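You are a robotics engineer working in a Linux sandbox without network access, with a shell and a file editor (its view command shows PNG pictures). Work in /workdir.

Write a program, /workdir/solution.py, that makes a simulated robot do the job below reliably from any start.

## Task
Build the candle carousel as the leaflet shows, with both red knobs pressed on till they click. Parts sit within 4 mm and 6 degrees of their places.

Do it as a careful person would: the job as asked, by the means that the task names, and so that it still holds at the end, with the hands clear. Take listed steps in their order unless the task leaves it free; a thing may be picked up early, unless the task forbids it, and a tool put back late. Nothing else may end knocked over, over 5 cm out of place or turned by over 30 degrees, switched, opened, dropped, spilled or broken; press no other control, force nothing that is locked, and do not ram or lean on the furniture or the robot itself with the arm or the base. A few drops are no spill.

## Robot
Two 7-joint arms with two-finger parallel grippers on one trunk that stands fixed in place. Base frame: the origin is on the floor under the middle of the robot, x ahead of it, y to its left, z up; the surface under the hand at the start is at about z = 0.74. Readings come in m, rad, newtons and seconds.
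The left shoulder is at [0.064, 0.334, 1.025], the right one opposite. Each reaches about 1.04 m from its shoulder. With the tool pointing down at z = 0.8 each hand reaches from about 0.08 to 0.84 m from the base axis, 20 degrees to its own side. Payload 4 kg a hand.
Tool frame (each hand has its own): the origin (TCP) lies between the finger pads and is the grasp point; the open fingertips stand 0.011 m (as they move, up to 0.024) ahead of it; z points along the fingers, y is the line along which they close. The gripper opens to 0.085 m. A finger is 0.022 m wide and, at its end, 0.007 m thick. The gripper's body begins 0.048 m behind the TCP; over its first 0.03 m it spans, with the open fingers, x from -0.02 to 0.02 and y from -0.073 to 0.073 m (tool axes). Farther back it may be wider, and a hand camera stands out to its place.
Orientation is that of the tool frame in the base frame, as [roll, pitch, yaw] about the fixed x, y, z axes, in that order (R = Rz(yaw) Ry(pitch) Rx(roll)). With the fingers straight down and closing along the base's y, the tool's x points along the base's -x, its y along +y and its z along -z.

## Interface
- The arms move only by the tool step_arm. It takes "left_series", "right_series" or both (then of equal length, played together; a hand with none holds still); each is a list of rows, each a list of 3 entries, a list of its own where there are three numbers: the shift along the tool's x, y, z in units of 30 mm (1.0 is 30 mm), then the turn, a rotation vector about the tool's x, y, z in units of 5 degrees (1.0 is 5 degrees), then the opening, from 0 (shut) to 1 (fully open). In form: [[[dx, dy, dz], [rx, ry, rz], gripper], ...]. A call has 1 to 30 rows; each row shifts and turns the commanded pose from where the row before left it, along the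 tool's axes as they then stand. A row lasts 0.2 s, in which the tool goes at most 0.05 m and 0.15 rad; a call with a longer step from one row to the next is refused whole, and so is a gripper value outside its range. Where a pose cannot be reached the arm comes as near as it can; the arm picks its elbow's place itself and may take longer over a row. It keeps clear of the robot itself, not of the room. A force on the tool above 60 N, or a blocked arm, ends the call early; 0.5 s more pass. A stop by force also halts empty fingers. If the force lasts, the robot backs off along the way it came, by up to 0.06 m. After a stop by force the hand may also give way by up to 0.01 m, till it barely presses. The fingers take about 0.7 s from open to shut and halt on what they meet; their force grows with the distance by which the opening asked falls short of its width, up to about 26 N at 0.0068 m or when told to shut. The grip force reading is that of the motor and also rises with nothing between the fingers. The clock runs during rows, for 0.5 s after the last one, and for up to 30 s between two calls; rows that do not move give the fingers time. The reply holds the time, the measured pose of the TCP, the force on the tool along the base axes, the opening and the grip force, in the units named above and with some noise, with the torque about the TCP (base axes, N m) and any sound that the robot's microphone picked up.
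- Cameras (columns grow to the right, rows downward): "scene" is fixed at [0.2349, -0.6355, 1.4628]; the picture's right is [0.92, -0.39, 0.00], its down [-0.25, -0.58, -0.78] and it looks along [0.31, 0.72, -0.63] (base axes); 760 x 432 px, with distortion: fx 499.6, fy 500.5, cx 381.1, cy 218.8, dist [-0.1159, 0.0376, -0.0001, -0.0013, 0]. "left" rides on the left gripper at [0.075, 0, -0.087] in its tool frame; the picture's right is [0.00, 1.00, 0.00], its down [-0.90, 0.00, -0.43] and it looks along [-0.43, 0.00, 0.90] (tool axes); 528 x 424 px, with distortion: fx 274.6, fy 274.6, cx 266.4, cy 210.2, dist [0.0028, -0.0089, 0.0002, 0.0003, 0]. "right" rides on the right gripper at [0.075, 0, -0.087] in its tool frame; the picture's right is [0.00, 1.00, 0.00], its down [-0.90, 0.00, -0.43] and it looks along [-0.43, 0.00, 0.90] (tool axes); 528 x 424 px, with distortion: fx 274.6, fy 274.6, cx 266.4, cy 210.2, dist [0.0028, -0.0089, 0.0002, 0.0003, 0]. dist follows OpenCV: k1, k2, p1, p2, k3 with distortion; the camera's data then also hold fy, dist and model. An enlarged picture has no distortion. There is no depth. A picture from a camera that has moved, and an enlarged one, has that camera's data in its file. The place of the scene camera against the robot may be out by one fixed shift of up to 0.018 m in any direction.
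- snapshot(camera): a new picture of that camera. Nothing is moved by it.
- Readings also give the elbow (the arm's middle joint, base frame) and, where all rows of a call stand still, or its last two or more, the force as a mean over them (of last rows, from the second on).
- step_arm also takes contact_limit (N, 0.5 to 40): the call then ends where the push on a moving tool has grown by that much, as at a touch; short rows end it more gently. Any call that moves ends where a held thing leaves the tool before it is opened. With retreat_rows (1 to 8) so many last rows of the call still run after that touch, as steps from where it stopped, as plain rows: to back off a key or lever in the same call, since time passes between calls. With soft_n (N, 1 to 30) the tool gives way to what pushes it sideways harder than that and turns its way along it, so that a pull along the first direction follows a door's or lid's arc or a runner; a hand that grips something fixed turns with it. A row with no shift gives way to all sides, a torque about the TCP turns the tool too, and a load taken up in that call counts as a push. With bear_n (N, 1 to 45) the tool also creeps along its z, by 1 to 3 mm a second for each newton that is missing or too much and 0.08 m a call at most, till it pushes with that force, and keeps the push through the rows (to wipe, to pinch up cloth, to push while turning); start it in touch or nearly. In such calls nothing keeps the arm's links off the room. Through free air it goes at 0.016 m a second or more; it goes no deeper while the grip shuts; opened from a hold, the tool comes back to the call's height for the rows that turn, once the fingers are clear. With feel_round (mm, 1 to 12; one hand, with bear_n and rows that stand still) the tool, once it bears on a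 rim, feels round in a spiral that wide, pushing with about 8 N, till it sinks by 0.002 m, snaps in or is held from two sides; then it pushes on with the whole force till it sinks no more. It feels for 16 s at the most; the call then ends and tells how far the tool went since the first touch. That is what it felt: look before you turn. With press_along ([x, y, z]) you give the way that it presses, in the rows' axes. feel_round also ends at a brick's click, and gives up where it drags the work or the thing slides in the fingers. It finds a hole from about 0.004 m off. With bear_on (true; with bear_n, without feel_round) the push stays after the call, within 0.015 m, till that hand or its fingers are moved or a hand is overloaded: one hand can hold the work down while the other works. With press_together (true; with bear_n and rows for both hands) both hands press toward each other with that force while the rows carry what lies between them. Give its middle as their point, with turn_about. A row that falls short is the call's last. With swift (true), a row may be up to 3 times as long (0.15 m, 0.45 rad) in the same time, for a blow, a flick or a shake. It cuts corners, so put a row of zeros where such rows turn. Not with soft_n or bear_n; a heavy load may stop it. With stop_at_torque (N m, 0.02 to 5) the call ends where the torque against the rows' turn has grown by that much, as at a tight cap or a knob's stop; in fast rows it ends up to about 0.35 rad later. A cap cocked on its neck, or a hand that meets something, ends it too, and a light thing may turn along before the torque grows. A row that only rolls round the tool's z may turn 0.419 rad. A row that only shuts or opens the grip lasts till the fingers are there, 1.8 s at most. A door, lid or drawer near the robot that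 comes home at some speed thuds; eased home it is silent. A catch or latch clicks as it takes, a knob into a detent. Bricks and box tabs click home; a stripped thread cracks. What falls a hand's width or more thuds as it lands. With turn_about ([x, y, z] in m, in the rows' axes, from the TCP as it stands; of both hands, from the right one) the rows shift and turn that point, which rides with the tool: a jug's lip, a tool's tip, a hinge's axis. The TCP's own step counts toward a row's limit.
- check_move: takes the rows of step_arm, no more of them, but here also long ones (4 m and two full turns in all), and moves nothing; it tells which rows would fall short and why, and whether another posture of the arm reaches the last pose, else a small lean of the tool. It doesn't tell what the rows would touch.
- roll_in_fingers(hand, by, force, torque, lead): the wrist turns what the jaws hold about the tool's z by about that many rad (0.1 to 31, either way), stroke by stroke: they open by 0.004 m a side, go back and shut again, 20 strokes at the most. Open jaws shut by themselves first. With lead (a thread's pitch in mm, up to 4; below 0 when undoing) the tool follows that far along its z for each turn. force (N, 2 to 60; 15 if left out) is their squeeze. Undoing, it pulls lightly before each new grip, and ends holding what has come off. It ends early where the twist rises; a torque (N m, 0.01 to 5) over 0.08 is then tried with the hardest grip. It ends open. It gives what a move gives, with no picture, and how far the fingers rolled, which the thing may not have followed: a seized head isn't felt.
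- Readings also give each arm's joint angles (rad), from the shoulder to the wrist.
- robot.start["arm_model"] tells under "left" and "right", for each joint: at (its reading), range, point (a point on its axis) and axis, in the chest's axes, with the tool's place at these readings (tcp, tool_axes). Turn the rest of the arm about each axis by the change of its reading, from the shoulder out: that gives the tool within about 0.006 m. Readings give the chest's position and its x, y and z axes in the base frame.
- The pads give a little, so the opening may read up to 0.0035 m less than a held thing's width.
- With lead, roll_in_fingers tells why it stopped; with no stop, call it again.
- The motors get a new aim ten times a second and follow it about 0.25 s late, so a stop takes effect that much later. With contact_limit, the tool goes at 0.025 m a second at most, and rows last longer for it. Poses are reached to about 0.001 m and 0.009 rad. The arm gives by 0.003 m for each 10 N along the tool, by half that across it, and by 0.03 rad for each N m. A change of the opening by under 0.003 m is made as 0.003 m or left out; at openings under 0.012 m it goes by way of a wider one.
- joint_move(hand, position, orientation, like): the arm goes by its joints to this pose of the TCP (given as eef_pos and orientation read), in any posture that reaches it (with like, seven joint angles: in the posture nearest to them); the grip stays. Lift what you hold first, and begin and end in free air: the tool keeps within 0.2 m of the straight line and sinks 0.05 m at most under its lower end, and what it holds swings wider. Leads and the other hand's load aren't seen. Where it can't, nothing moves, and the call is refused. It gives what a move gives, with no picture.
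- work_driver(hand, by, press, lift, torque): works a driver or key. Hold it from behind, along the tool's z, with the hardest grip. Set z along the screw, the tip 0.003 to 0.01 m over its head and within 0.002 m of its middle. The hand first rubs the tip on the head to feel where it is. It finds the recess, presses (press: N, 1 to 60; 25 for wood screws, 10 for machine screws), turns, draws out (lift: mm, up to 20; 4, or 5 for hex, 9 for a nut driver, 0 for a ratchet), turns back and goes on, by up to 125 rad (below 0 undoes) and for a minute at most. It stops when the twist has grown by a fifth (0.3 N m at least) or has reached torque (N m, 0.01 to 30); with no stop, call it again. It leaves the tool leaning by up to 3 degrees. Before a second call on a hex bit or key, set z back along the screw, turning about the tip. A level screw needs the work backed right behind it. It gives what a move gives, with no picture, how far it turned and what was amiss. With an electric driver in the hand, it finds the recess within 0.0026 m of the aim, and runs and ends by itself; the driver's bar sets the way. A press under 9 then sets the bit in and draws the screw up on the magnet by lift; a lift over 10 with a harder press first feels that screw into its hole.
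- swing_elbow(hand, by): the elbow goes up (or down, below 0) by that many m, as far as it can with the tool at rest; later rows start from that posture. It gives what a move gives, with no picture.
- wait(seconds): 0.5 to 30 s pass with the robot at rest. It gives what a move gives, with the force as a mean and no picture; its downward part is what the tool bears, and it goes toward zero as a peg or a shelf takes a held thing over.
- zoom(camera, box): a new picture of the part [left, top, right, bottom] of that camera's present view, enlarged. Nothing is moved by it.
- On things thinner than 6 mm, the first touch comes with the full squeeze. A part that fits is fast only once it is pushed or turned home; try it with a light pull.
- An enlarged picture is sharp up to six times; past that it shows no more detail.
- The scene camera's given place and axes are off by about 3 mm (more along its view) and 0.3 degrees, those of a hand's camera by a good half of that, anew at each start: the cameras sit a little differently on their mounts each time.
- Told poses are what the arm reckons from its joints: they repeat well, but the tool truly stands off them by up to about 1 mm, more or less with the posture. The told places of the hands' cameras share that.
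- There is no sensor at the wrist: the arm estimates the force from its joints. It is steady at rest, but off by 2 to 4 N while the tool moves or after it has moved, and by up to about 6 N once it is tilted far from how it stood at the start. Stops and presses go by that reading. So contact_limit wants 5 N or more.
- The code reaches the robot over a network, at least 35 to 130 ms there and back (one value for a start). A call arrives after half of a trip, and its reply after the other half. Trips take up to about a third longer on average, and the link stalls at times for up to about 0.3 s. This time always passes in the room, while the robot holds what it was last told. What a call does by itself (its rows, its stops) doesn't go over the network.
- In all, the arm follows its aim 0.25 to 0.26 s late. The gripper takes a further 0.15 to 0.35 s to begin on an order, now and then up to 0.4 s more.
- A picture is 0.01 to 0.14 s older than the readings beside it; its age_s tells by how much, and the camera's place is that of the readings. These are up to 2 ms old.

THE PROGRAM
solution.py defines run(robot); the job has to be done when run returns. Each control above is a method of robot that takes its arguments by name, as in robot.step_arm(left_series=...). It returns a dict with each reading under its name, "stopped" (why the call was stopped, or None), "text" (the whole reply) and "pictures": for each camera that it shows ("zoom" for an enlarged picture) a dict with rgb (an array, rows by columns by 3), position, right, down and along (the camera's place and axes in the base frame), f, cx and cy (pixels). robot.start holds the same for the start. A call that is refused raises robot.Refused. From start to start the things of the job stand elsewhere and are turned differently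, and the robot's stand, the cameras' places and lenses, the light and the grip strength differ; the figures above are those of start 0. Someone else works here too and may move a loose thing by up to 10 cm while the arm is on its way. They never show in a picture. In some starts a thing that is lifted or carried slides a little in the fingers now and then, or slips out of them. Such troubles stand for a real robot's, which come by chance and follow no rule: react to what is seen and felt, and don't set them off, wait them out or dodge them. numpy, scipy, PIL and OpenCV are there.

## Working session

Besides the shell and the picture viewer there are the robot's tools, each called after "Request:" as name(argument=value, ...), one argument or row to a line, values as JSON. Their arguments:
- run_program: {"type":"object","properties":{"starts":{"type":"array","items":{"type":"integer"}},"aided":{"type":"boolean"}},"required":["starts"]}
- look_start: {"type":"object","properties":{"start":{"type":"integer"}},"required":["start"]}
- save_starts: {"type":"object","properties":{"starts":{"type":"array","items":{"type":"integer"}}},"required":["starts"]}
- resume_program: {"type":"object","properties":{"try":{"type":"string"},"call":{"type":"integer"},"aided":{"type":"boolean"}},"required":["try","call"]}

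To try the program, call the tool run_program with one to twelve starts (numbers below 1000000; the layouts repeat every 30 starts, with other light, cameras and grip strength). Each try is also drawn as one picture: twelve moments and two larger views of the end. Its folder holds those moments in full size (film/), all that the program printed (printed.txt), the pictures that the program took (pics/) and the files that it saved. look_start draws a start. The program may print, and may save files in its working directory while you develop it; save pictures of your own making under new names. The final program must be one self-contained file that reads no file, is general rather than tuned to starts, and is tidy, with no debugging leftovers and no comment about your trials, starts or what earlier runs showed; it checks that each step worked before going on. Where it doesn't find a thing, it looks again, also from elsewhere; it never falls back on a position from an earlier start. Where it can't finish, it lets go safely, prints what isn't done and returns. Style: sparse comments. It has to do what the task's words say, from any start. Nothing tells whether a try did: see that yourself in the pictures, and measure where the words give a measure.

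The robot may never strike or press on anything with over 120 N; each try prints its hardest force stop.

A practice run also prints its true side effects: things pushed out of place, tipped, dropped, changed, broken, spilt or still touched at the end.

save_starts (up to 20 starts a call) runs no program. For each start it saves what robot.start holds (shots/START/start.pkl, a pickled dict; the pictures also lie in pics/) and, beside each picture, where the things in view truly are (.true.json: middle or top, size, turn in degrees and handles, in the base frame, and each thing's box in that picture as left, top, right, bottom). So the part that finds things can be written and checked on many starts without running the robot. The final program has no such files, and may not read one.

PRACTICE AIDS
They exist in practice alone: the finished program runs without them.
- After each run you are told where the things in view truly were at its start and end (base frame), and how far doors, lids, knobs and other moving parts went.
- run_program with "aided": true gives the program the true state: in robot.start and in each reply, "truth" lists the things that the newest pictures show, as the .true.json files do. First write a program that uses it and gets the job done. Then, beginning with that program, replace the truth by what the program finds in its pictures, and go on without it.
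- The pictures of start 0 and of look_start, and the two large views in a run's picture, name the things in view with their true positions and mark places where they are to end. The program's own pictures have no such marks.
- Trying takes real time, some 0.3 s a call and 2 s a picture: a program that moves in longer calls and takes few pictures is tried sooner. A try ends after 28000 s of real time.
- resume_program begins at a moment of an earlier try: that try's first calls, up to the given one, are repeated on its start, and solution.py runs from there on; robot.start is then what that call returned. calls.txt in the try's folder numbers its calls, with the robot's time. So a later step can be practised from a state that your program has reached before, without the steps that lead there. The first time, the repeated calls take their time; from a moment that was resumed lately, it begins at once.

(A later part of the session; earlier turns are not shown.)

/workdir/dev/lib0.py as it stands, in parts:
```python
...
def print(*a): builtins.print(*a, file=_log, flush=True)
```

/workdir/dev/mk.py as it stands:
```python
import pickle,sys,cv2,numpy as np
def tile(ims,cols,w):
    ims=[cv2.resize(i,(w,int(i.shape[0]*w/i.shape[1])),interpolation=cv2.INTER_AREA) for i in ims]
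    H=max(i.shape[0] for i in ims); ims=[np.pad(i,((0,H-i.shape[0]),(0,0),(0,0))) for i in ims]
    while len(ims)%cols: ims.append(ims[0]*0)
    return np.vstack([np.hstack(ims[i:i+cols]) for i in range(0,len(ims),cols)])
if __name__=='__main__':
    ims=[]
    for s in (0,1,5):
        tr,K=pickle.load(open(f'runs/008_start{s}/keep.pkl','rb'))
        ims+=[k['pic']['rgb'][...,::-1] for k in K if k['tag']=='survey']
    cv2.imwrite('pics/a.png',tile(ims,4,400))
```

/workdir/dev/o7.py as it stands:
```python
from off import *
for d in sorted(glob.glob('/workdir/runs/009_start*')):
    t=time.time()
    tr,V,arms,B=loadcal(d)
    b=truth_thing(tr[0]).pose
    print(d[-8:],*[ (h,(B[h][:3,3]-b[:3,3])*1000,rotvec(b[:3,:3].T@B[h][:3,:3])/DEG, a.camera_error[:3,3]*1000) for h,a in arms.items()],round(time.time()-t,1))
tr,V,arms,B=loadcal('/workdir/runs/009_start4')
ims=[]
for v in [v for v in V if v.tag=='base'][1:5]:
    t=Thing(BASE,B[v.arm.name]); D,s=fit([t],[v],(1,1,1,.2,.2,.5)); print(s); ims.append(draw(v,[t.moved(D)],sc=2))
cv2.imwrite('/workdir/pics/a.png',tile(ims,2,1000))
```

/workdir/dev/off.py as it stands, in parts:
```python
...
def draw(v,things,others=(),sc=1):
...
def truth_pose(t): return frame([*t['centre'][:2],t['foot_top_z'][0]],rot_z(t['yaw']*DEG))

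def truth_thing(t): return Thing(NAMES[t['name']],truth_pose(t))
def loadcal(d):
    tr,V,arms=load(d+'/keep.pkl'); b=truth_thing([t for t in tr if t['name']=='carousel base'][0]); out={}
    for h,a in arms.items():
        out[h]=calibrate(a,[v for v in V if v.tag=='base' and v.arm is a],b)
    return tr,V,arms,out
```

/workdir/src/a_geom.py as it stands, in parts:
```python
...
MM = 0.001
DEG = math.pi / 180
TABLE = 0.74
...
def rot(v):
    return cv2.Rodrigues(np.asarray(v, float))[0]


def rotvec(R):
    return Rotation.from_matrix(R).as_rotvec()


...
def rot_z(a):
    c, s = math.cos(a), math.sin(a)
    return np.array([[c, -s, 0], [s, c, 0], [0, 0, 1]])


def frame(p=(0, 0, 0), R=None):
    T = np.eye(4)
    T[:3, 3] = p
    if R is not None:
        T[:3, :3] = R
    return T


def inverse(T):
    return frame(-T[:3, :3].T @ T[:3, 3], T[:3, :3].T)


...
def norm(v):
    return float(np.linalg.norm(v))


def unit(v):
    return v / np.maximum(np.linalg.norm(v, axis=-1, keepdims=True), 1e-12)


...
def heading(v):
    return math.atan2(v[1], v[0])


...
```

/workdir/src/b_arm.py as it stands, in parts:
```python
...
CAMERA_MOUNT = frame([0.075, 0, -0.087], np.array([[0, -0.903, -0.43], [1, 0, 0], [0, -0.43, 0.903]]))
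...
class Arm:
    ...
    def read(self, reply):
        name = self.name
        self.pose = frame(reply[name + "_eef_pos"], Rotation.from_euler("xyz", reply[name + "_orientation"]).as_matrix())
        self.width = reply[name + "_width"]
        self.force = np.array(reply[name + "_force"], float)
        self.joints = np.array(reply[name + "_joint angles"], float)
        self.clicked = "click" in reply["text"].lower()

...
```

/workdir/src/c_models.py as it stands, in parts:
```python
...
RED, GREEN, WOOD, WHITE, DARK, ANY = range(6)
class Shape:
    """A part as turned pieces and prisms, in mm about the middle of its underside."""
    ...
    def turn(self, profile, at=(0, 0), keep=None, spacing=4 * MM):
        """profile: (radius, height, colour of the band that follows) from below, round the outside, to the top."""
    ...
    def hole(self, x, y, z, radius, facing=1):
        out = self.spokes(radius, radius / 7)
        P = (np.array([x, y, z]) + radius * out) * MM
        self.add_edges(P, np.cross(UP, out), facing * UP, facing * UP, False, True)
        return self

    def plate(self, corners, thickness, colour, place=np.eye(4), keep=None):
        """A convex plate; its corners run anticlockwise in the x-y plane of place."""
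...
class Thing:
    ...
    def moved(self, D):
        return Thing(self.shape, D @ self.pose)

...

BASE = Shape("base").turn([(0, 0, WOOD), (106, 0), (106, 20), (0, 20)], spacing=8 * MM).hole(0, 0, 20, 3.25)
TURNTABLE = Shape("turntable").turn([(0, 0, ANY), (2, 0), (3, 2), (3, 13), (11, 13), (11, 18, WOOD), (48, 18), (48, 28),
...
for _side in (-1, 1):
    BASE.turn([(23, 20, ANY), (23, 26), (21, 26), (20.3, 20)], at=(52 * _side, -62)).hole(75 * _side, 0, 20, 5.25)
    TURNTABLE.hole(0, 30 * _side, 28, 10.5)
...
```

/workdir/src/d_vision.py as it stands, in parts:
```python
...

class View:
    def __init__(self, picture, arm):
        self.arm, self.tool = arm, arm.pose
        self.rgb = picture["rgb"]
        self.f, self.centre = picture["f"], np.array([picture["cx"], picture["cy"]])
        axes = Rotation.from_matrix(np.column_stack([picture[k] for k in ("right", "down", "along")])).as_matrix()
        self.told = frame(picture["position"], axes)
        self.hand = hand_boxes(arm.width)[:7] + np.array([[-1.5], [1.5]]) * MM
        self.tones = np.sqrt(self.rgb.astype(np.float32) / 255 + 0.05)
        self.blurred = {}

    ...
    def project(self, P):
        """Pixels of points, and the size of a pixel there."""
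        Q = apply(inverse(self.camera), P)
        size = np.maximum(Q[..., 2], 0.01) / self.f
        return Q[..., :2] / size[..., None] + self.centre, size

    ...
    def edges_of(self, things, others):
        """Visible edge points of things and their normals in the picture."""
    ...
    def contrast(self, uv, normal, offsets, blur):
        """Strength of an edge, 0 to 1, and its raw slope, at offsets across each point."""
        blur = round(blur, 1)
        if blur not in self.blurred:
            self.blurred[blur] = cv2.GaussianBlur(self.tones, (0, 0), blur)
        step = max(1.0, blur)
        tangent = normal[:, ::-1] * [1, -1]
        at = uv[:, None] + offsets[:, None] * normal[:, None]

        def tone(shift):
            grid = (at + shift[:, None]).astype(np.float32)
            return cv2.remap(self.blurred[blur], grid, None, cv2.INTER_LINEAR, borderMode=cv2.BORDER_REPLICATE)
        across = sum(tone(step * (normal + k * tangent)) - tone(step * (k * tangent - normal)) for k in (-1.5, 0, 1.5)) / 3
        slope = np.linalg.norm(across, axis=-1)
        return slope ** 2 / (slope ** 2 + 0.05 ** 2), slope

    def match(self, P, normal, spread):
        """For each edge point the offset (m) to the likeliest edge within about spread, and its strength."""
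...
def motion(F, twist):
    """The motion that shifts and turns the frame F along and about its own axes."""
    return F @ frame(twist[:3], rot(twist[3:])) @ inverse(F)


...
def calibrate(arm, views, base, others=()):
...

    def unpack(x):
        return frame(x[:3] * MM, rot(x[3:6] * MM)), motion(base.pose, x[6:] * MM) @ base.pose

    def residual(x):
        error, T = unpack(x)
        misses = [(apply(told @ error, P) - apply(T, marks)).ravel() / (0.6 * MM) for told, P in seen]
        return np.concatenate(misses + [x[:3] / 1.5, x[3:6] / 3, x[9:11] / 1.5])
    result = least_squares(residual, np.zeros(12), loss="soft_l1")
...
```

View /workdir/pics/a.png

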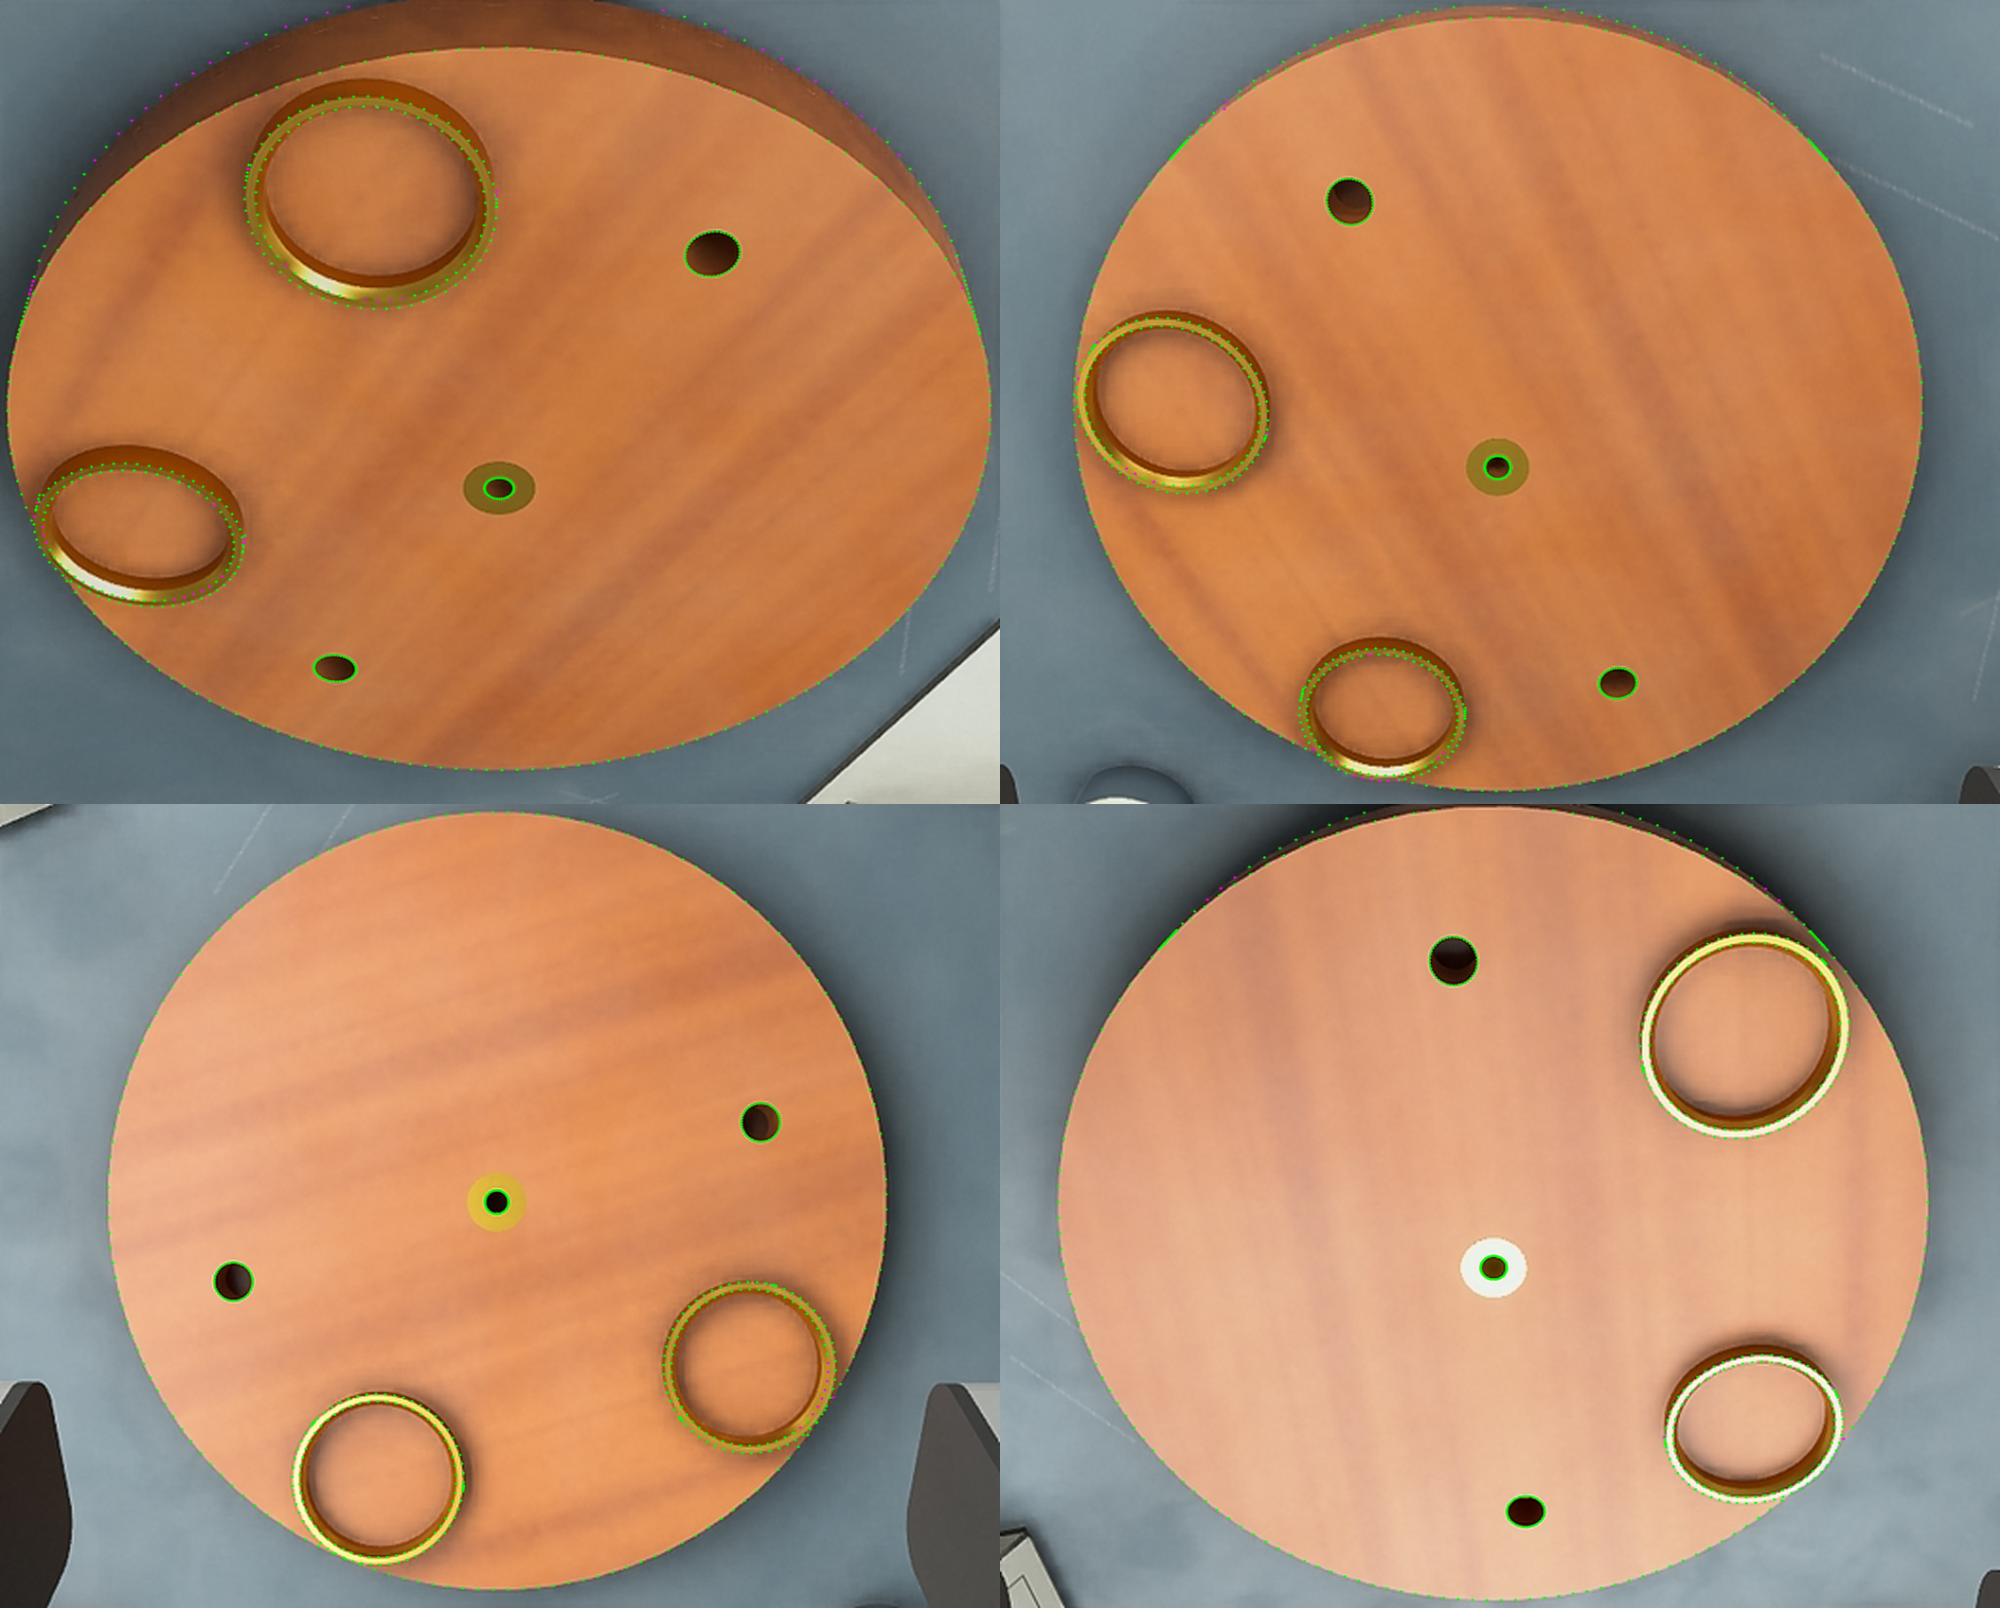

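```bash
cd /workdir/dev && cat > pfit.py <<'E'
from off import *
from scipy.spatial import cKDTree
def pfit(build,theta,inst,spreads=(1.0,0.6,0.4,0.3,0.25),fixed=(),prior=1.0):
    """inst: list of [pose, views, give, others]"""
    names=[k for k in theta if k not in fixed]; th=dict(theta)
    for sp in spreads:
        S=build(th); Sd=[build({**th,k:th[k]+0.1}) for k in names]
        H=np.eye(len(names))/prior**2; g=np.array([theta[k]-th[k] for k in names])/prior**2; sups=[]
        for I in inst:
            pose,views,give,others=I[:4]; F=I[4] if len(I)>4 else None
            t=Thing(S,pose); D,sup=fit([t],views,give,F=F,others=others,spread=sp*1.5*MM); t=t.moved(D); I[0]=t.pose; sups.append(sup)
            if sup<0.4: continue
            F=t.pose if F is None else F
            n=len(names); A=np.zeros((n+6,n+6)); b=np.zeros(n+6); A[n:,n:]=np.diag((np.array(give)*[MM,MM,MM,DEG,DEG,DEG])**-2.0)
            for v in views:
                P,nm=v.edges_of([t],others)
                if len(P)<8: continue
                off,m=v.match(P,nm,sp*MM); uv,size=v.project(P); cam=v.camera
                N=nm@cam[:3,:2].T; N=N-cam[:3,2]*((N*(P-cam[:3,3])).sum(1)/(size*v.f))[:,None]
                Jp=np.hstack([N@F[:3,:3],np.cross(P-F[:3,3],N)@F[:3,:3]]); Jt=[]
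                for s2 in Sd:
                    P2,n2=v.edges_of([Thing(s2,t.pose)],others); d,j=cKDTree(P2).query(P)
                    mid=unit(nm+n2[j]*np.sign((nm*n2[j]).sum(1))[:,None])
                    dd=((v.project(P2[j])[0]-uv)*mid).sum(1)*size/0.1
                    Jt.append(np.where((d<2*MM)&(abs(dd)<2*MM),dd,0))
                J=np.hstack([np.array(Jt).T,Jp]); w=m/(1+(off/(sp*MM))**2)**2*min(1,40/len(P))/(0.2*MM)**2
                A+=J.T@(J*w[:,None]); b+=J.T@(w*off)
            K=np.linalg.inv(A[n:,n:]); H+=A[:n,:n]-A[:n,n:]@K@A[n:,:n]; g+=b[:n]-A[:n,n:]@K@b[n:]
        d=np.linalg.solve(H,g)
        for k,x in zip(names,d): th[k]+=x
        print(sp,'sup %.3f'%np.mean(sups),{k:round(float(th[k]),2) for k in names},flush=True)
    print('sd',np.sqrt(np.diag(np.linalg.inv(H))))
    return th
E
cat > p1.py <<'E'
from pfit import *
def build(t):
    S=Shape("base").turn([(0,0,WOOD),(t['R']-t['c'],0),(t['R'],t['ch']),(t['R'],20),(0,20)],spacing=20*MM).hole(0,0,20,t['h0']).hole(0,0,20,t['bush'])
    for s in(-1,1):
        S.turn([(t['ro'],20,ANY),(t['ro'],t['top']),(t['ri'],t['top']),(t['rb'],t['zc']),(t['rb'],20)],at=(t['rx']*s,t['ry']),spacing=20*MM).hole(t['px']*s,0,20,t['h1'])
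    return S
th=dict(R=106,c=1.5,ch=1.5,h0=3.25,bush=8,ro=23,top=26,ri=21,rb=19.6,zc=24,rx=52,ry=-62,px=75,h1=5.25)
inst=[]
for d in sorted(glob.glob('/workdir/runs/009_start*'))[:8]:
    tr,V,arms,B=loadcal(d)
    inst+=[[B[v.arm.name],[v],(3,3,3,.3,.3,1),[]] for v in V if v.tag=='base']
th=pfit(build,th,inst,fixed=('px',))
S=build(th)
ims=[draw(I[1][0],[Thing(S,I[0])],sc=2)[:,:600] for I in inst[1:2]+inst[5:6]+inst[7:8]]
cv2.imwrite('/workdir/pics/a.png',tile(ims,3,600))
E
time python3 p1.py
```

```text
1.0 sup 0.971 {'R': 106.01, 'c': 1.5, 'ch': 2.1, 'h0': 2.96, 'bush': 8.0, 'ro': 22.78, 'top': 25.95, 'ri': 21.09, 'rb': 19.55, 'zc': 23.7, 'rx': 52.01, 'ry': -62.02, 'h1': 5.0}
0.6 sup 0.975 {'R': 106.01, 'c': 1.5, 'ch': 2.13, 'h0': 2.95, 'bush': 7.99, 'ro': 22.77, 'top': 25.93, 'ri': 21.09, 'rb': 19.53, 'zc': 23.66, 'rx': 52.01, 'ry': -62.03, 'h1': 5.0}
0.4 sup 0.975 {'R': 106.02, 'c': 1.5, 'ch': 2.14, 'h0': 2.95, 'bush': 7.99, 'ro': 22.76, 'top': 25.92, 'ri': 21.09, 'rb': 19.53, 'zc': 23.7, 'rx': 52.01, 'ry': -62.02, 'h1': 5.0}
0.3 sup 0.975 {'R': 106.02, 'c': 1.5, 'ch': 2.15, 'h0': 2.95, 'bush': 7.99, 'ro': 22.76, 'top': 25.92, 'ri': 21.09, 'rb': 19.54, 'zc': 23.74, 'rx': 52.01, 'ry': -62.02, 'h1': 5.0}
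0.25 sup 0.975 {'R': 106.02, 'c': 1.5, 'ch': 2.15, 'h0': 2.96, 'bush': 7.99, 'ro': 22.76, 'top': 25.91, 'ri': 21.09, 'rb': 19.54, 'zc': 23.78, 'rx': 52.01, 'ry': -62.02, 'h1': 5.0}
sd [0.02 1.   0.08 0.02 0.02 0.01 0.03 0.01 0.03 0.09 0.01 0.02 0.01]
real	0m33.065s
user	0m31.616s
sys	0m1.409s
```

View /workdir/pics/a.png

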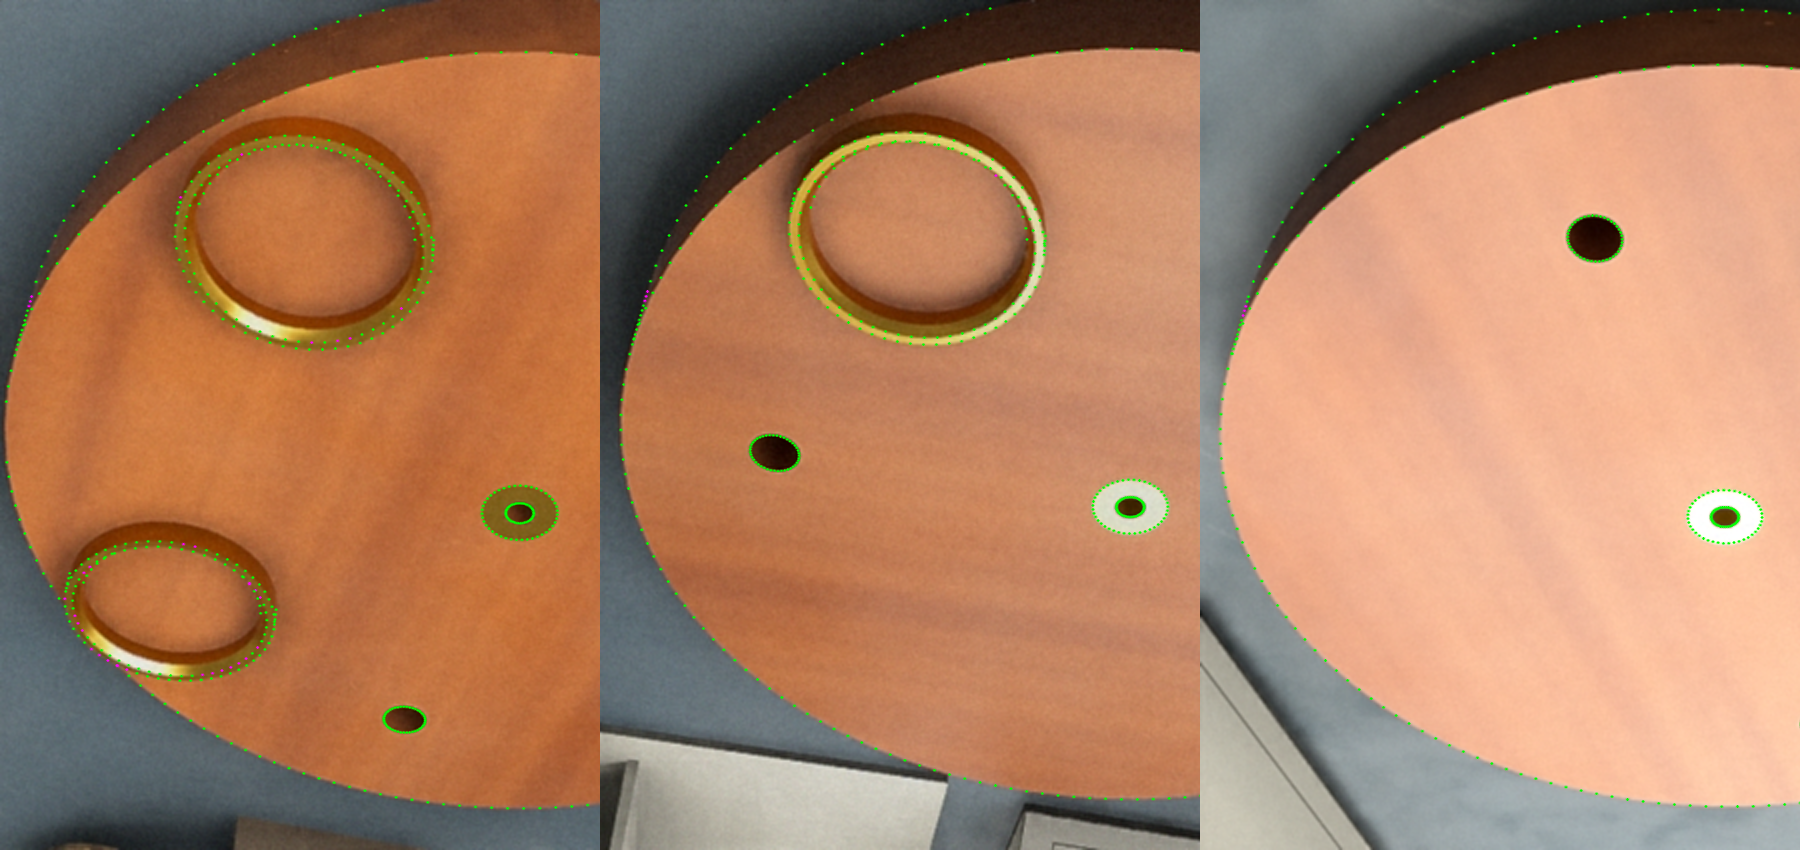

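```bash
cd /workdir && python3 - <<'E'
s=open('src/d_vision.py').read()
s=s.replace("np.sqrt(self.rgb.astype(np.float32) / 255 + 0.05)","(self.rgb.astype(np.float32) / 255) ** GAMMA")
s=s.replace('''        across = sum(tone(step * (normal + k * tangent)) - tone(step * (k * tangent - normal)) for k in (-1.5, 0, 1.5)) / 3
        slope = np.linalg.norm(across, axis=-1)
        return slope ** 2 / (slope ** 2 + 0.05 ** 2), slope''','''        a, b = (sum(tone(step * (side * normal + k * tangent)) for k in (-1.5, 0, 1.5)) / 3 for side in (-1, 1))
        contrast = ((np.sqrt(a ** (1 / GAMMA) + 0.05) - np.sqrt(b ** (1 / GAMMA) + 0.05)) ** 2).sum(-1)
        return contrast / (contrast + 0.05 ** 2), np.linalg.norm(a - b, axis=-1)''')
s=s.replace("class View:","import os\nGAMMA = float(os.environ.get('GAMMA', 1))\nclass View:")
open('src/d_vision.py','w').write(s)
s=open('src/c_models.py').read()
s=s.replace("BASE = Shape(\"base\").turn([(0, 0, WOOD), (106, 0), (106, 20), (0, 20)], spacing=8 * MM).hole(0, 0, 20, 3.25)","BASE = Shape(\"base\").turn([(0, 0, WOOD), (104, 0), (106, 2), (106, 20), (0, 20)], spacing=6 * MM)\nBASE.hole(0, 0, 20, 3.25).hole(0, 0, 20, 8)")
s=s.replace("[(23, 20, ANY), (23, 26), (21, 26), (20.3, 20)]","[(22.7, 20, ANY), (22.7, 26), (21.1, 26), (19.5, 23.6), (19.5, 20)]")
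open('src/c_models.py','w').write(s)
E
cd dev; sed -i 's/\[:8\]:/[:5]:/; s/th=pfit(build,th,inst,/th=pfit(build,th,inst,spreads=(0.6,0.3),/' p1.py; (GAMMA=1 python3 p1.py | tail -2) & (GAMMA=2.2 python3 p1.py | tail -2 > /tmp/g2); wait; cat /tmp/g2
```

```text
0.3 sup 0.970 {'R': 106.0, 'c': 1.5, 'ch': 2.1, 'h0': 3.0, 'bush': 8.0, 'ro': 22.77, 'top': 25.95, 'ri': 21.08, 'rb': 19.48, 'zc': 23.69, 'rx': 52.01, 'ry': -62.02, 'h1': 5.03}
sd [0.03 1.   0.09 0.02 0.02 0.01 0.04 0.01 0.03 0.11 0.02 0.02 0.01]
0.3 sup 0.959 {'R': 105.94, 'c': 1.5, 'ch': 1.98, 'h0': 3.12, 'bush': 8.01, 'ro': 22.73, 'top': 26.0, 'ri': 21.1, 'rb': 19.42, 'zc': 23.53, 'rx': 52.01, 'ry': -62.02, 'h1': 5.14}
sd [0.03 1.   0.1  0.02 0.02 0.01 0.04 0.01 0.04 0.12 0.02 0.02 0.01]
```

```bash
cd /workdir && python3 - <<'E'
s=open('src/d_vision.py').read()
s=s.replace("import os\nGAMMA = float(os.environ.get('GAMMA', 1))\n","").replace("** GAMMA","** 2.2")
s=s.replace("((np.sqrt(a ** (1 / GAMMA) + 0.05) - np.sqrt(b ** (1 / GAMMA) + 0.05)) ** 2)","(((a + 0.004) ** 0.22 - (b + 0.004) ** 0.22) ** 2)")
s=s.replace("x[3:6] / 3, x[9:11] / 1.5])","x[3:6] / 3, x[8:11] / [0.3, 1, 1]])")
s=s.replace('''    def unpack(x):
        return frame(x[:3] * MM, rot(x[3:6] * MM)), motion(base.pose, x[6:] * MM) @ base.pose''','''    flat = frame([*base.pose[:2, 3], TABLE], rot_z(heading(base.pose[:3, 0])))

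    def unpack(x):
        return frame(x[:3] * MM, rot(x[3:6] * MM)), flat @ frame(x[6:9] * MM, rot(x[9:] * MM))''')
open('src/d_vision.py','w').write(s)
s=open('src/c_models.py').read()
s=s.replace("hole(0, 0, 20, 3.25)","hole(0, 0, 20, 3.15)").replace("20, 5.25)","20, 5.15)").replace("(19.5, 23.6), (19.5, 20)","(19.4, 23.5), (19.4, 20)")
open('src/c_models.py','w').write(s)
E
cd dev; python3 o7.py | cut -c1-250 | sed 's/array//g' | head -12; cat > p2.py <<'E'
from pfit import *
def build(t):
    S=Shape("fan").turn([(0,0,ANY),(t['rh'],0),(t['rh'],t['zh'],WOOD),(t['rc'],t['zc'],RED),(t['rc'],t['zk']),(t['rt'],50),(0,50)],spacing=20*MM)
    for k in range(8):
        S.plate([(12,-t['w0']),(t['x1'],-t['w1']),(t['x2'],-t['w2']),(t['x3'],0),(t['x2'],t['w2']),(t['x1'],t['w1']),(12,t['w0'])],t['th'],WOOD,
          frame([0,0,t['zb']*MM],rot_z(k*math.pi/4)@rot([t['pitch']*DEG,0,0]))@frame([0,0,-t['th']*MM/2]),keep=lambda P:np.hypot(P[:,0],P[:,1])>17)
    return S
th=dict(rh=15,zh=30,rc=9,zc=33,zk=46,rt=6,w0=5,x1=76,w1=19,x2=83.5,w2=10,x3=85,th=2,zb=21,pitch=float(sys.argv[1]))
inst=[]
for d in sorted(glob.glob('/workdir/runs/009_start*'))[:int(sys.argv[2])]:
    tr,V,arms,B=loadcal(d)
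    t=[t for t in tr if t['name']=='carousel fan'][0]
    inst+=[[truth_pose(t),[v for v in V if v.tag=='carousel fan']+[v for v in V if v.tag=='tile'][:4],(1,1,.2,.1,.1,1),[]]]
if len(sys.argv)>3: th=pfit(build,th,inst,spreads=(2,1.5,1,.6,.4,.3),prior=3)
S=build(th)
I=inst[0]
ims=[draw(v,[Thing(S,I[0])],sc=2) for v in I[1][:3]+I[1][4:5]]
cv2.imwrite('/workdir/pics/a.png',tile(ims,2,800))
E
python3 p2.py 30 1
```

```text
_start10 ('left', ([-1.3 , -0.86,  1.8 ]), ([ 0.  ,  0.01, -0.17]), ([-0.14,  0.22,  0.43])) ('right', ([-0.35, -0.34, -0.05]), ([ 0.  , -0.  , -0.01]), ([ 1.1 , -1.26, -1.27])) 0.8
_start13 ('left', ([-0.21,  0.92,  0.13]), ([-0.01,  0.01, -0.13]), ([ 1.2 ,  0.65, -0.11])) ('right', ([-1.57,  1.37, -0.08]), ([-0.02,  0.01, -0.18]), ([-0.01,  1.63, -3.44])) 0.9
_start14 ('left', ([-0.41,  0.4 ,  0.15]), ([-0.  , -0.  , -0.08]), ([-0.17, -0.85, -1.  ])) ('right', ([0.01, 1.43, 0.23]), ([ 0.01,  0.01, -0.13]), ([ 0.27, -1.09,  2.98])) 0.9
_start16 ('left', ([ 0.06, -0.05,  0.23]), ([-0.01, -0.01, -0.15]), ([0.42, 0.32, 0.57])) ('right', ([-0.09,  0.74, -0.17]), ([ 0.01, -0.01, -0.13]), ([ 1.94,  0.35, -0.8 ])) 0.8
_start19 ('left', ([-0.1 ,  0.77, -0.15]), ([-0.01,  0.01, -0.4 ]), ([1.12, 0.66, 3.71])) ('right', ([-0.37,  0.25,  0.05]), ([-0.02,  0.  , -0.27]), ([ 0.07, -1.55,  2.24])) 0.8
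9_start2 ('left', ([-0.31,  0.07,  0.35]), ([-0.  , -0.01,  0.2 ]), ([ 0.28, -1.8 , -0.24])) ('right', ([-0.15, -0.33,  0.01]), ([-0.  , -0.01,  0.09]), ([ 0.63, -0.23, -1.8 ])) 0.8
9_start3 ('left', ([0.45, 0.42, 0.27]), ([0.01, 0.02, 0.28]), ([-2.42, -0.35,  1.42])) ('right', ([ 0.61,  0.85, -0.05]), ([0.02, 0.  , 0.35]), ([-0.74,  0.54,  0.65])) 0.9
9_start4 ('left', ([ 0.5 , -0.95,  0.48]), ([ 0.01, -0.01, -0.06]), ([0.63, 0.39, 0.78])) ('right', ([-0.25,  0.09, -0.02]), ([ 0.  , -0.  , -0.01]), ([-0.92, -0.53, -1.24])) 0.9
9_start6 ('left', ([ 0.98, -0.4 ,  0.41]), ([ 0.03, -0.  , -0.26]), ([ 0.28, -0.45,  4.12])) ('right', ([-0.28,  0.37, -0.06]), ([ 0.01, -0.01, -0.16]), ([-0.05, -0.6 , -2.62])) 0.9
9_start7 ('left', ([-0.16, -0.05,  0.08]), ([-0.01,  0.  ,  0.28]), ([-0.19,  0.93, -1.69])) ('right', ([ 0.02, -0.22,  0.19]), ([-0.01,  0.  ,  0.31]), ([ 0.02, -0.35,  2.35])) 0.9
9_start8 ('left', ([ 0.8 , -0.13,  0.38]), ([ 0.  , -0.01,  0.07]), ([-2.12,  0.23,  0.46])) ('right', ([ 0.36, -0.3 , -0.04]), ([ 0.  ,  0.  , -0.01]), ([ 0.09,  0.26, -0.61])) 0.9
9_start9 ('left', ([0.14, 0.37, 0.14]), ([-0.01,  0.  , -0.07]), ([-0.09,  0.74,  0.15])) ('right', ([-1.85, -0.08,  0.46]), ([-0.04,  0.  , -0.12]), ([-0.07,  1.07, -3.16])) 0.8
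```

View /workdir/pics/a.png

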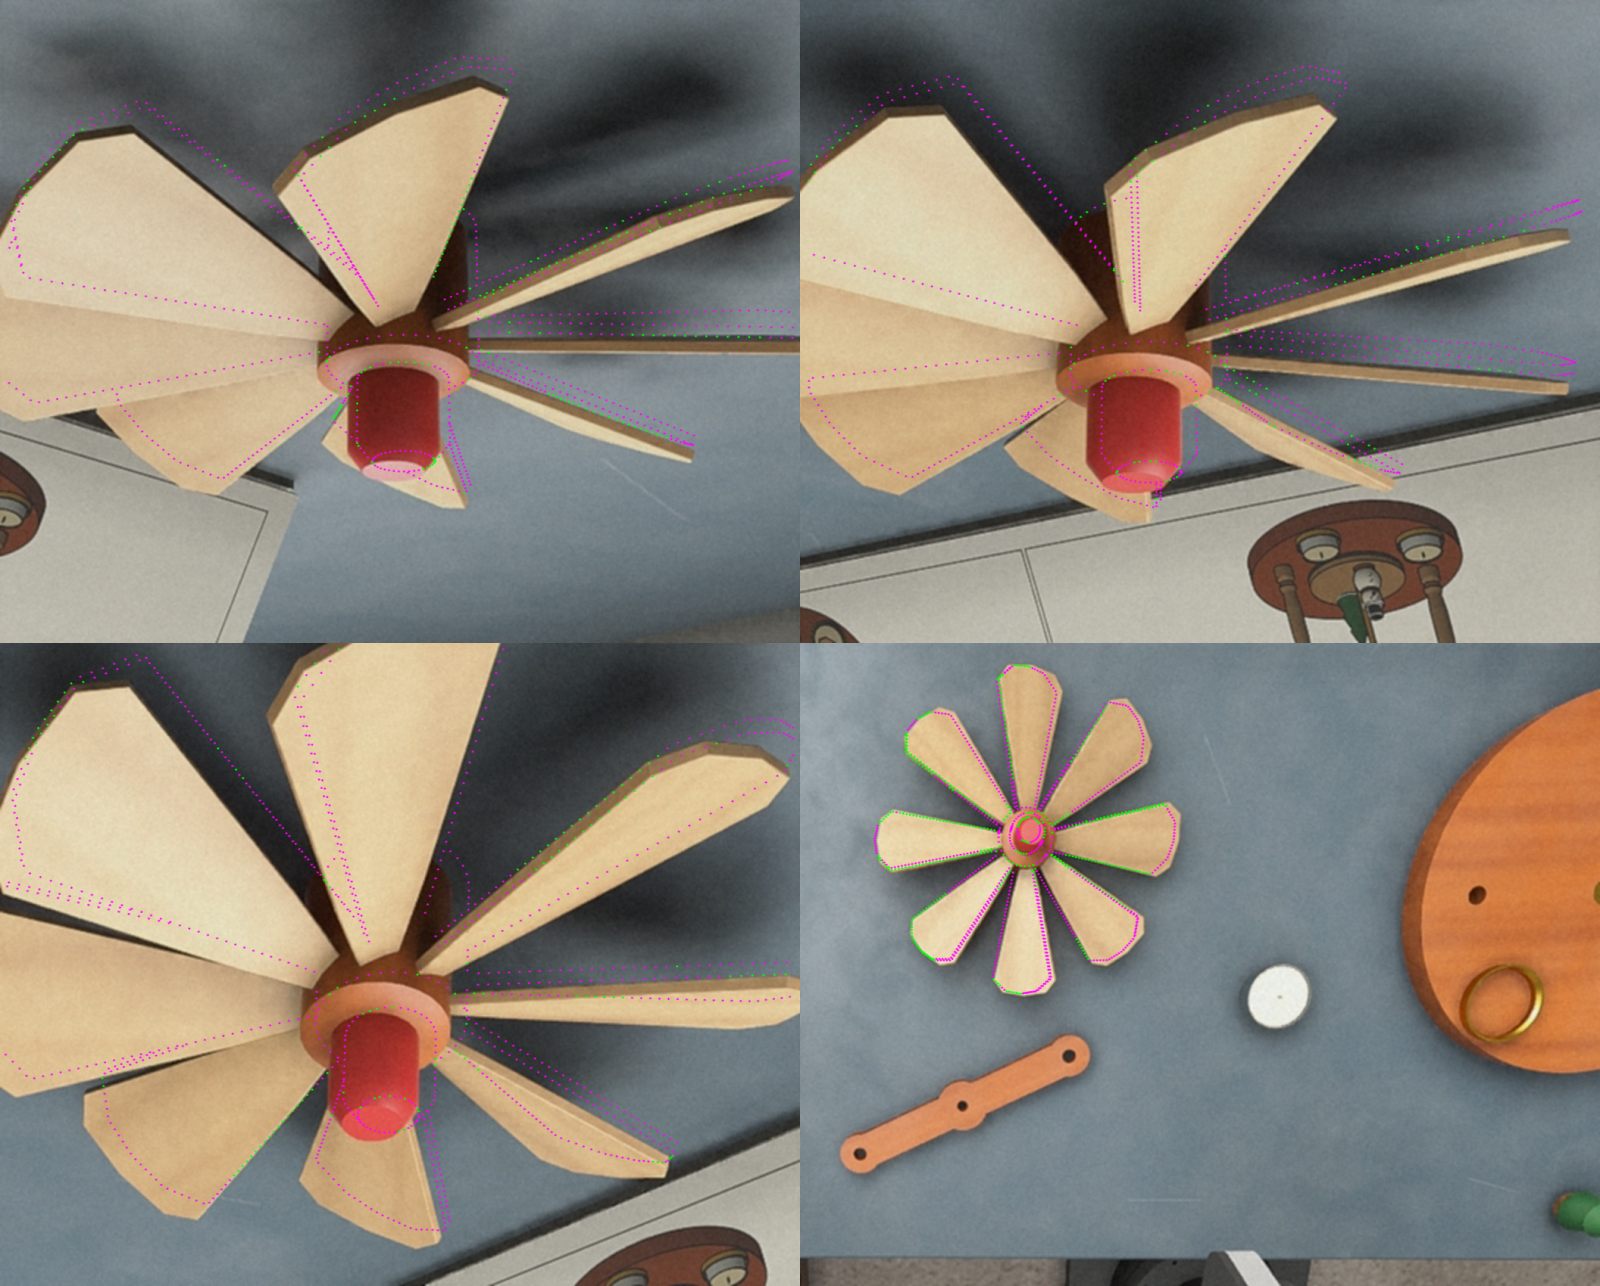

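```bash
cd /workdir/dev; cat > o8.py <<'E'
from off import *
for s in (10,13,9,6):
    tr,V,arms,B=loadcal(f'/workdir/runs/009_start{s}')
    b=truth_thing(tr[0]).pose
    for v in V:
        if v.tag!='base': continue
        t=Thing(BASE,B[v.arm.name]); D,sup=fit([t],[v],(6,6,6,1,1,3),spread=4*MM); t=t.moved(D); D,sup=fit([t],[v],(6,6,6,1,1,3),spread=1*MM); T=D@t.pose
        rel=inverse(v.tool)@v.told@inverse(CAMERA_MOUNT)
        print(s,v.arm.name,(T[:3,3]-b[:3,3])*1000,rotvec(T[:3,:3]@b[:3,:3].T)/DEG,'%.2f'%sup,'cam',(inverse(v.tool)@v.told)[:3,3]*1000,v.k['pic']['age_s'])
E
python3 o8.py
```

```text
10 left [-1.   -0.9   1.88] [ 0.   -0.03 -0.17] 0.94 cam [ 74.97   0.29 -88.04] 0.031
10 left [-2.37 -1.18  0.84] [ 0.11  0.03 -0.25] 0.93 cam [ 74.72  -0.48 -87.63] 0.029
10 left [-1.2  -0.47  1.87] [ 0.08 -0.07 -0.18] 0.92 cam [ 74.36   0.07 -88.06] 0.04
10 left [-1.45 -1.31  1.83] [ 0.01  0.03 -0.26] 0.96 cam [ 75.18   0.35 -88.13] 0.045
10 left [-1.47 -0.68  2.11] [ 0.15  0.07 -0.09] 0.98 cam [ 75.56   0.26 -88.03] 0.049
10 left [-0.48 -0.5   2.33] [ 0.21 -0.08 -0.1 ] 0.98 cam [ 74.96  -0.2  -88.12] 0.041
10 right [-0.18 -0.24 -0.21] [ 0.01 -0.04  0.  ] 0.97 cam [ 74.61  -0.01 -87.68] 0.041
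10 right [-0.33 -0.2  -0.06] [ 0.01 -0.03  0.01] 0.98 cam [ 74.96   0.57 -87.35] 0.038
10 right [-0.32 -0.26 -0.06] [ 0.05 -0.01 -0.02] 0.94 cam [ 75.     0.38 -87.38] 0.019
10 right [-0.38 -0.53  0.  ] [-0.03 -0.02 -0.03] 0.95 cam [ 74.84  -0.22 -87.48] 0.034
10 right [-0.34 -0.47  0.11] [-0.03  0.    0.  ] 0.95 cam [ 75.17  -0.19 -87.63] 0.028
10 right [-0.52 -0.33 -0.14] [-0.04  0.   -0.02] 0.97 cam [ 75.52   0.27 -87.57] 0.02
13 left [-0.34  1.05  0.09] [-0.02  0.07 -0.16] 0.96 cam [ 74.6   -0.13 -88.2 ] 0.03
13 left [-0.29  0.68  0.11] [ 0.06  0.04 -0.1 ] 0.93 cam [ 74.94  -0.8  -88.19] 0.016
13 left [-0.17  0.59  0.13] [-0.02 -0.03 -0.13] 0.91 cam [ 74.66  -0.18 -88.17] 0.037
13 left [0.22 1.11 0.21] [ 0.04  0.01 -0.14] 0.96 cam [ 75.23   0.2  -88.23] 0.048
13 left [-0.26  0.75  0.29] [ 0.04  0.1  -0.15] 0.98 cam [ 75.52   0.92 -88.04] 0.045
13 left [-0.46  1.41  0.1 ] [ 0.1   0.11 -0.09] 0.98 cam [ 74.93   0.18 -88.44] 0.02
13 right [-1.46  1.75 -0.27] [ 0.04  0.04 -0.14] 0.98 cam [ 74.62  -0.39 -87.2 ] 0.037
13 right [-2.04  1.59  0.17] [ 0.04  0.12 -0.15] 0.98 cam [ 74.63   0.49 -87.06] 0.034
13 right [-1.44  1.33 -0.03] [ 0.05  0.07 -0.21] 0.97 cam [ 74.28  -0.33 -87.22] 0.022
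13 right [-1.63  1.19  0.06] [ 0.07  0.04 -0.18] 0.97 cam [ 74.86  -0.7  -87.55] 0.029
13 right [-1.45  1.41 -0.06] [ 0.08  0.14 -0.19] 0.96 cam [ 75.72  -0.35 -87.36] 0.017
13 right [-1.63  1.06 -0.46] [-0.01  0.13 -0.19] 0.98 cam [ 75.63   0.6  -87.3 ] 0.038
9 left [0.19 0.46 0.01] [-0.03 -0.01 -0.06] 0.94 cam [ 75.45   0.44 -87.85] 0.138
9 left [0.2  0.28 0.07] [ 0.08  0.1  -0.1 ] 0.94 cam [ 74.54   0.31 -87.68] 0.128
9 left [0.01 0.44 0.42] [ 0.04  0.04 -0.06] 0.95 cam [ 75.03   0.45 -87.75] 0.126
9 left [0.16 0.33 0.4 ] [ 0.    0.05 -0.07] 0.96 cam [ 75.57   0.14 -87.44] 0.127
9 left [-0.06  0.37  0.2 ] [-0.01  0.07 -0.06] 0.98 cam [ 75.33  -0.51 -87.94] 0.137
9 left [ 0.24  0.39 -0.08] [ 0.01  0.11 -0.06] 0.99 cam [ 74.6   -0.32 -87.6 ] 0.135
9 right [-1.93 -0.03  0.41] [-0.    0.2  -0.13] 1.00 cam [ 74.99   0.54 -87.55] 0.136
9 right [-2.51  0.27  0.53] [ 0.03  0.23 -0.02] 0.98 cam [ 75.36  -0.18 -87.65] 0.133
9 right [-1.93 -0.32  0.85] [-0.    0.17 -0.13] 0.96 cam [ 75.48   0.48 -87.09] 0.131
9 right [-1.71  0.38  0.57] [-0.03  0.1  -0.13] 0.97 cam [ 75.18   0.11 -87.65] 0.108
9 right [-1.92 -0.09  0.6 ] [ 0.07  0.24 -0.14] 0.95 cam [ 74.76  -0.15 -87.39] 0.132
9 right [-1.5  -0.69  0.08] [-0.04  0.18 -0.15] 0.97 cam [ 75.02  -0.62 -87.35] 0.13
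6 left [ 1.14 -0.49  0.42] [-0.06 -0.19 -0.25] 0.95 cam [ 74.75   0.43 -88.49] 0.02
6 left [ 1.14 -0.29  0.31] [ 0.02 -0.13 -0.26] 0.94 cam [ 74.47  -0.44 -87.53] 0.029
6 left [ 0.69 -0.08  0.24] [-0.01 -0.16 -0.27] 0.94 cam [ 74.64  -0.05 -87.99] 0.016
6 left [ 1.06 -0.79  0.68] [-0.02 -0.19 -0.27] 0.97 cam [ 75.16   0.52 -88.09] 0.038
6 left [ 0.86 -0.02  0.38] [-0.05 -0.19 -0.22] 0.99 cam [ 75.11   0.17 -88.46] 0.036
6 left [ 1.23 -0.81  0.73] [-0.07 -0.11 -0.27] 0.99 cam [ 75.02  -0.26 -87.81] 0.024
6 right [-0.26  0.43 -0.14] [-0.03 -0.1  -0.15] 0.94 cam [ 74.51   0.2  -87.14] 0.043
6 right [-0.46  0.34 -0.14] [-0.11  0.   -0.15] 0.97 cam [ 75.04   0.29 -87.46] 0.021
6 right [-0.09  0.32 -0.39] [-0.05 -0.12 -0.17] 0.94 cam [ 74.68   0.14 -87.05] 0.032
6 right [-0.33  0.35 -0.01] [ 0.01 -0.12 -0.16] 0.96 cam [ 74.8   -0.08 -87.43] 0.02
6 right [-0.21  0.44 -0.02] [ 0.02  0.02 -0.17] 0.94 cam [ 75.44  -0.11 -87.25] 0.042
6 right [-0.24  0.28  0.26] [-0.03  0.07 -0.16] 0.97 cam [ 75.24  -0.12 -87.45] 0.03
```

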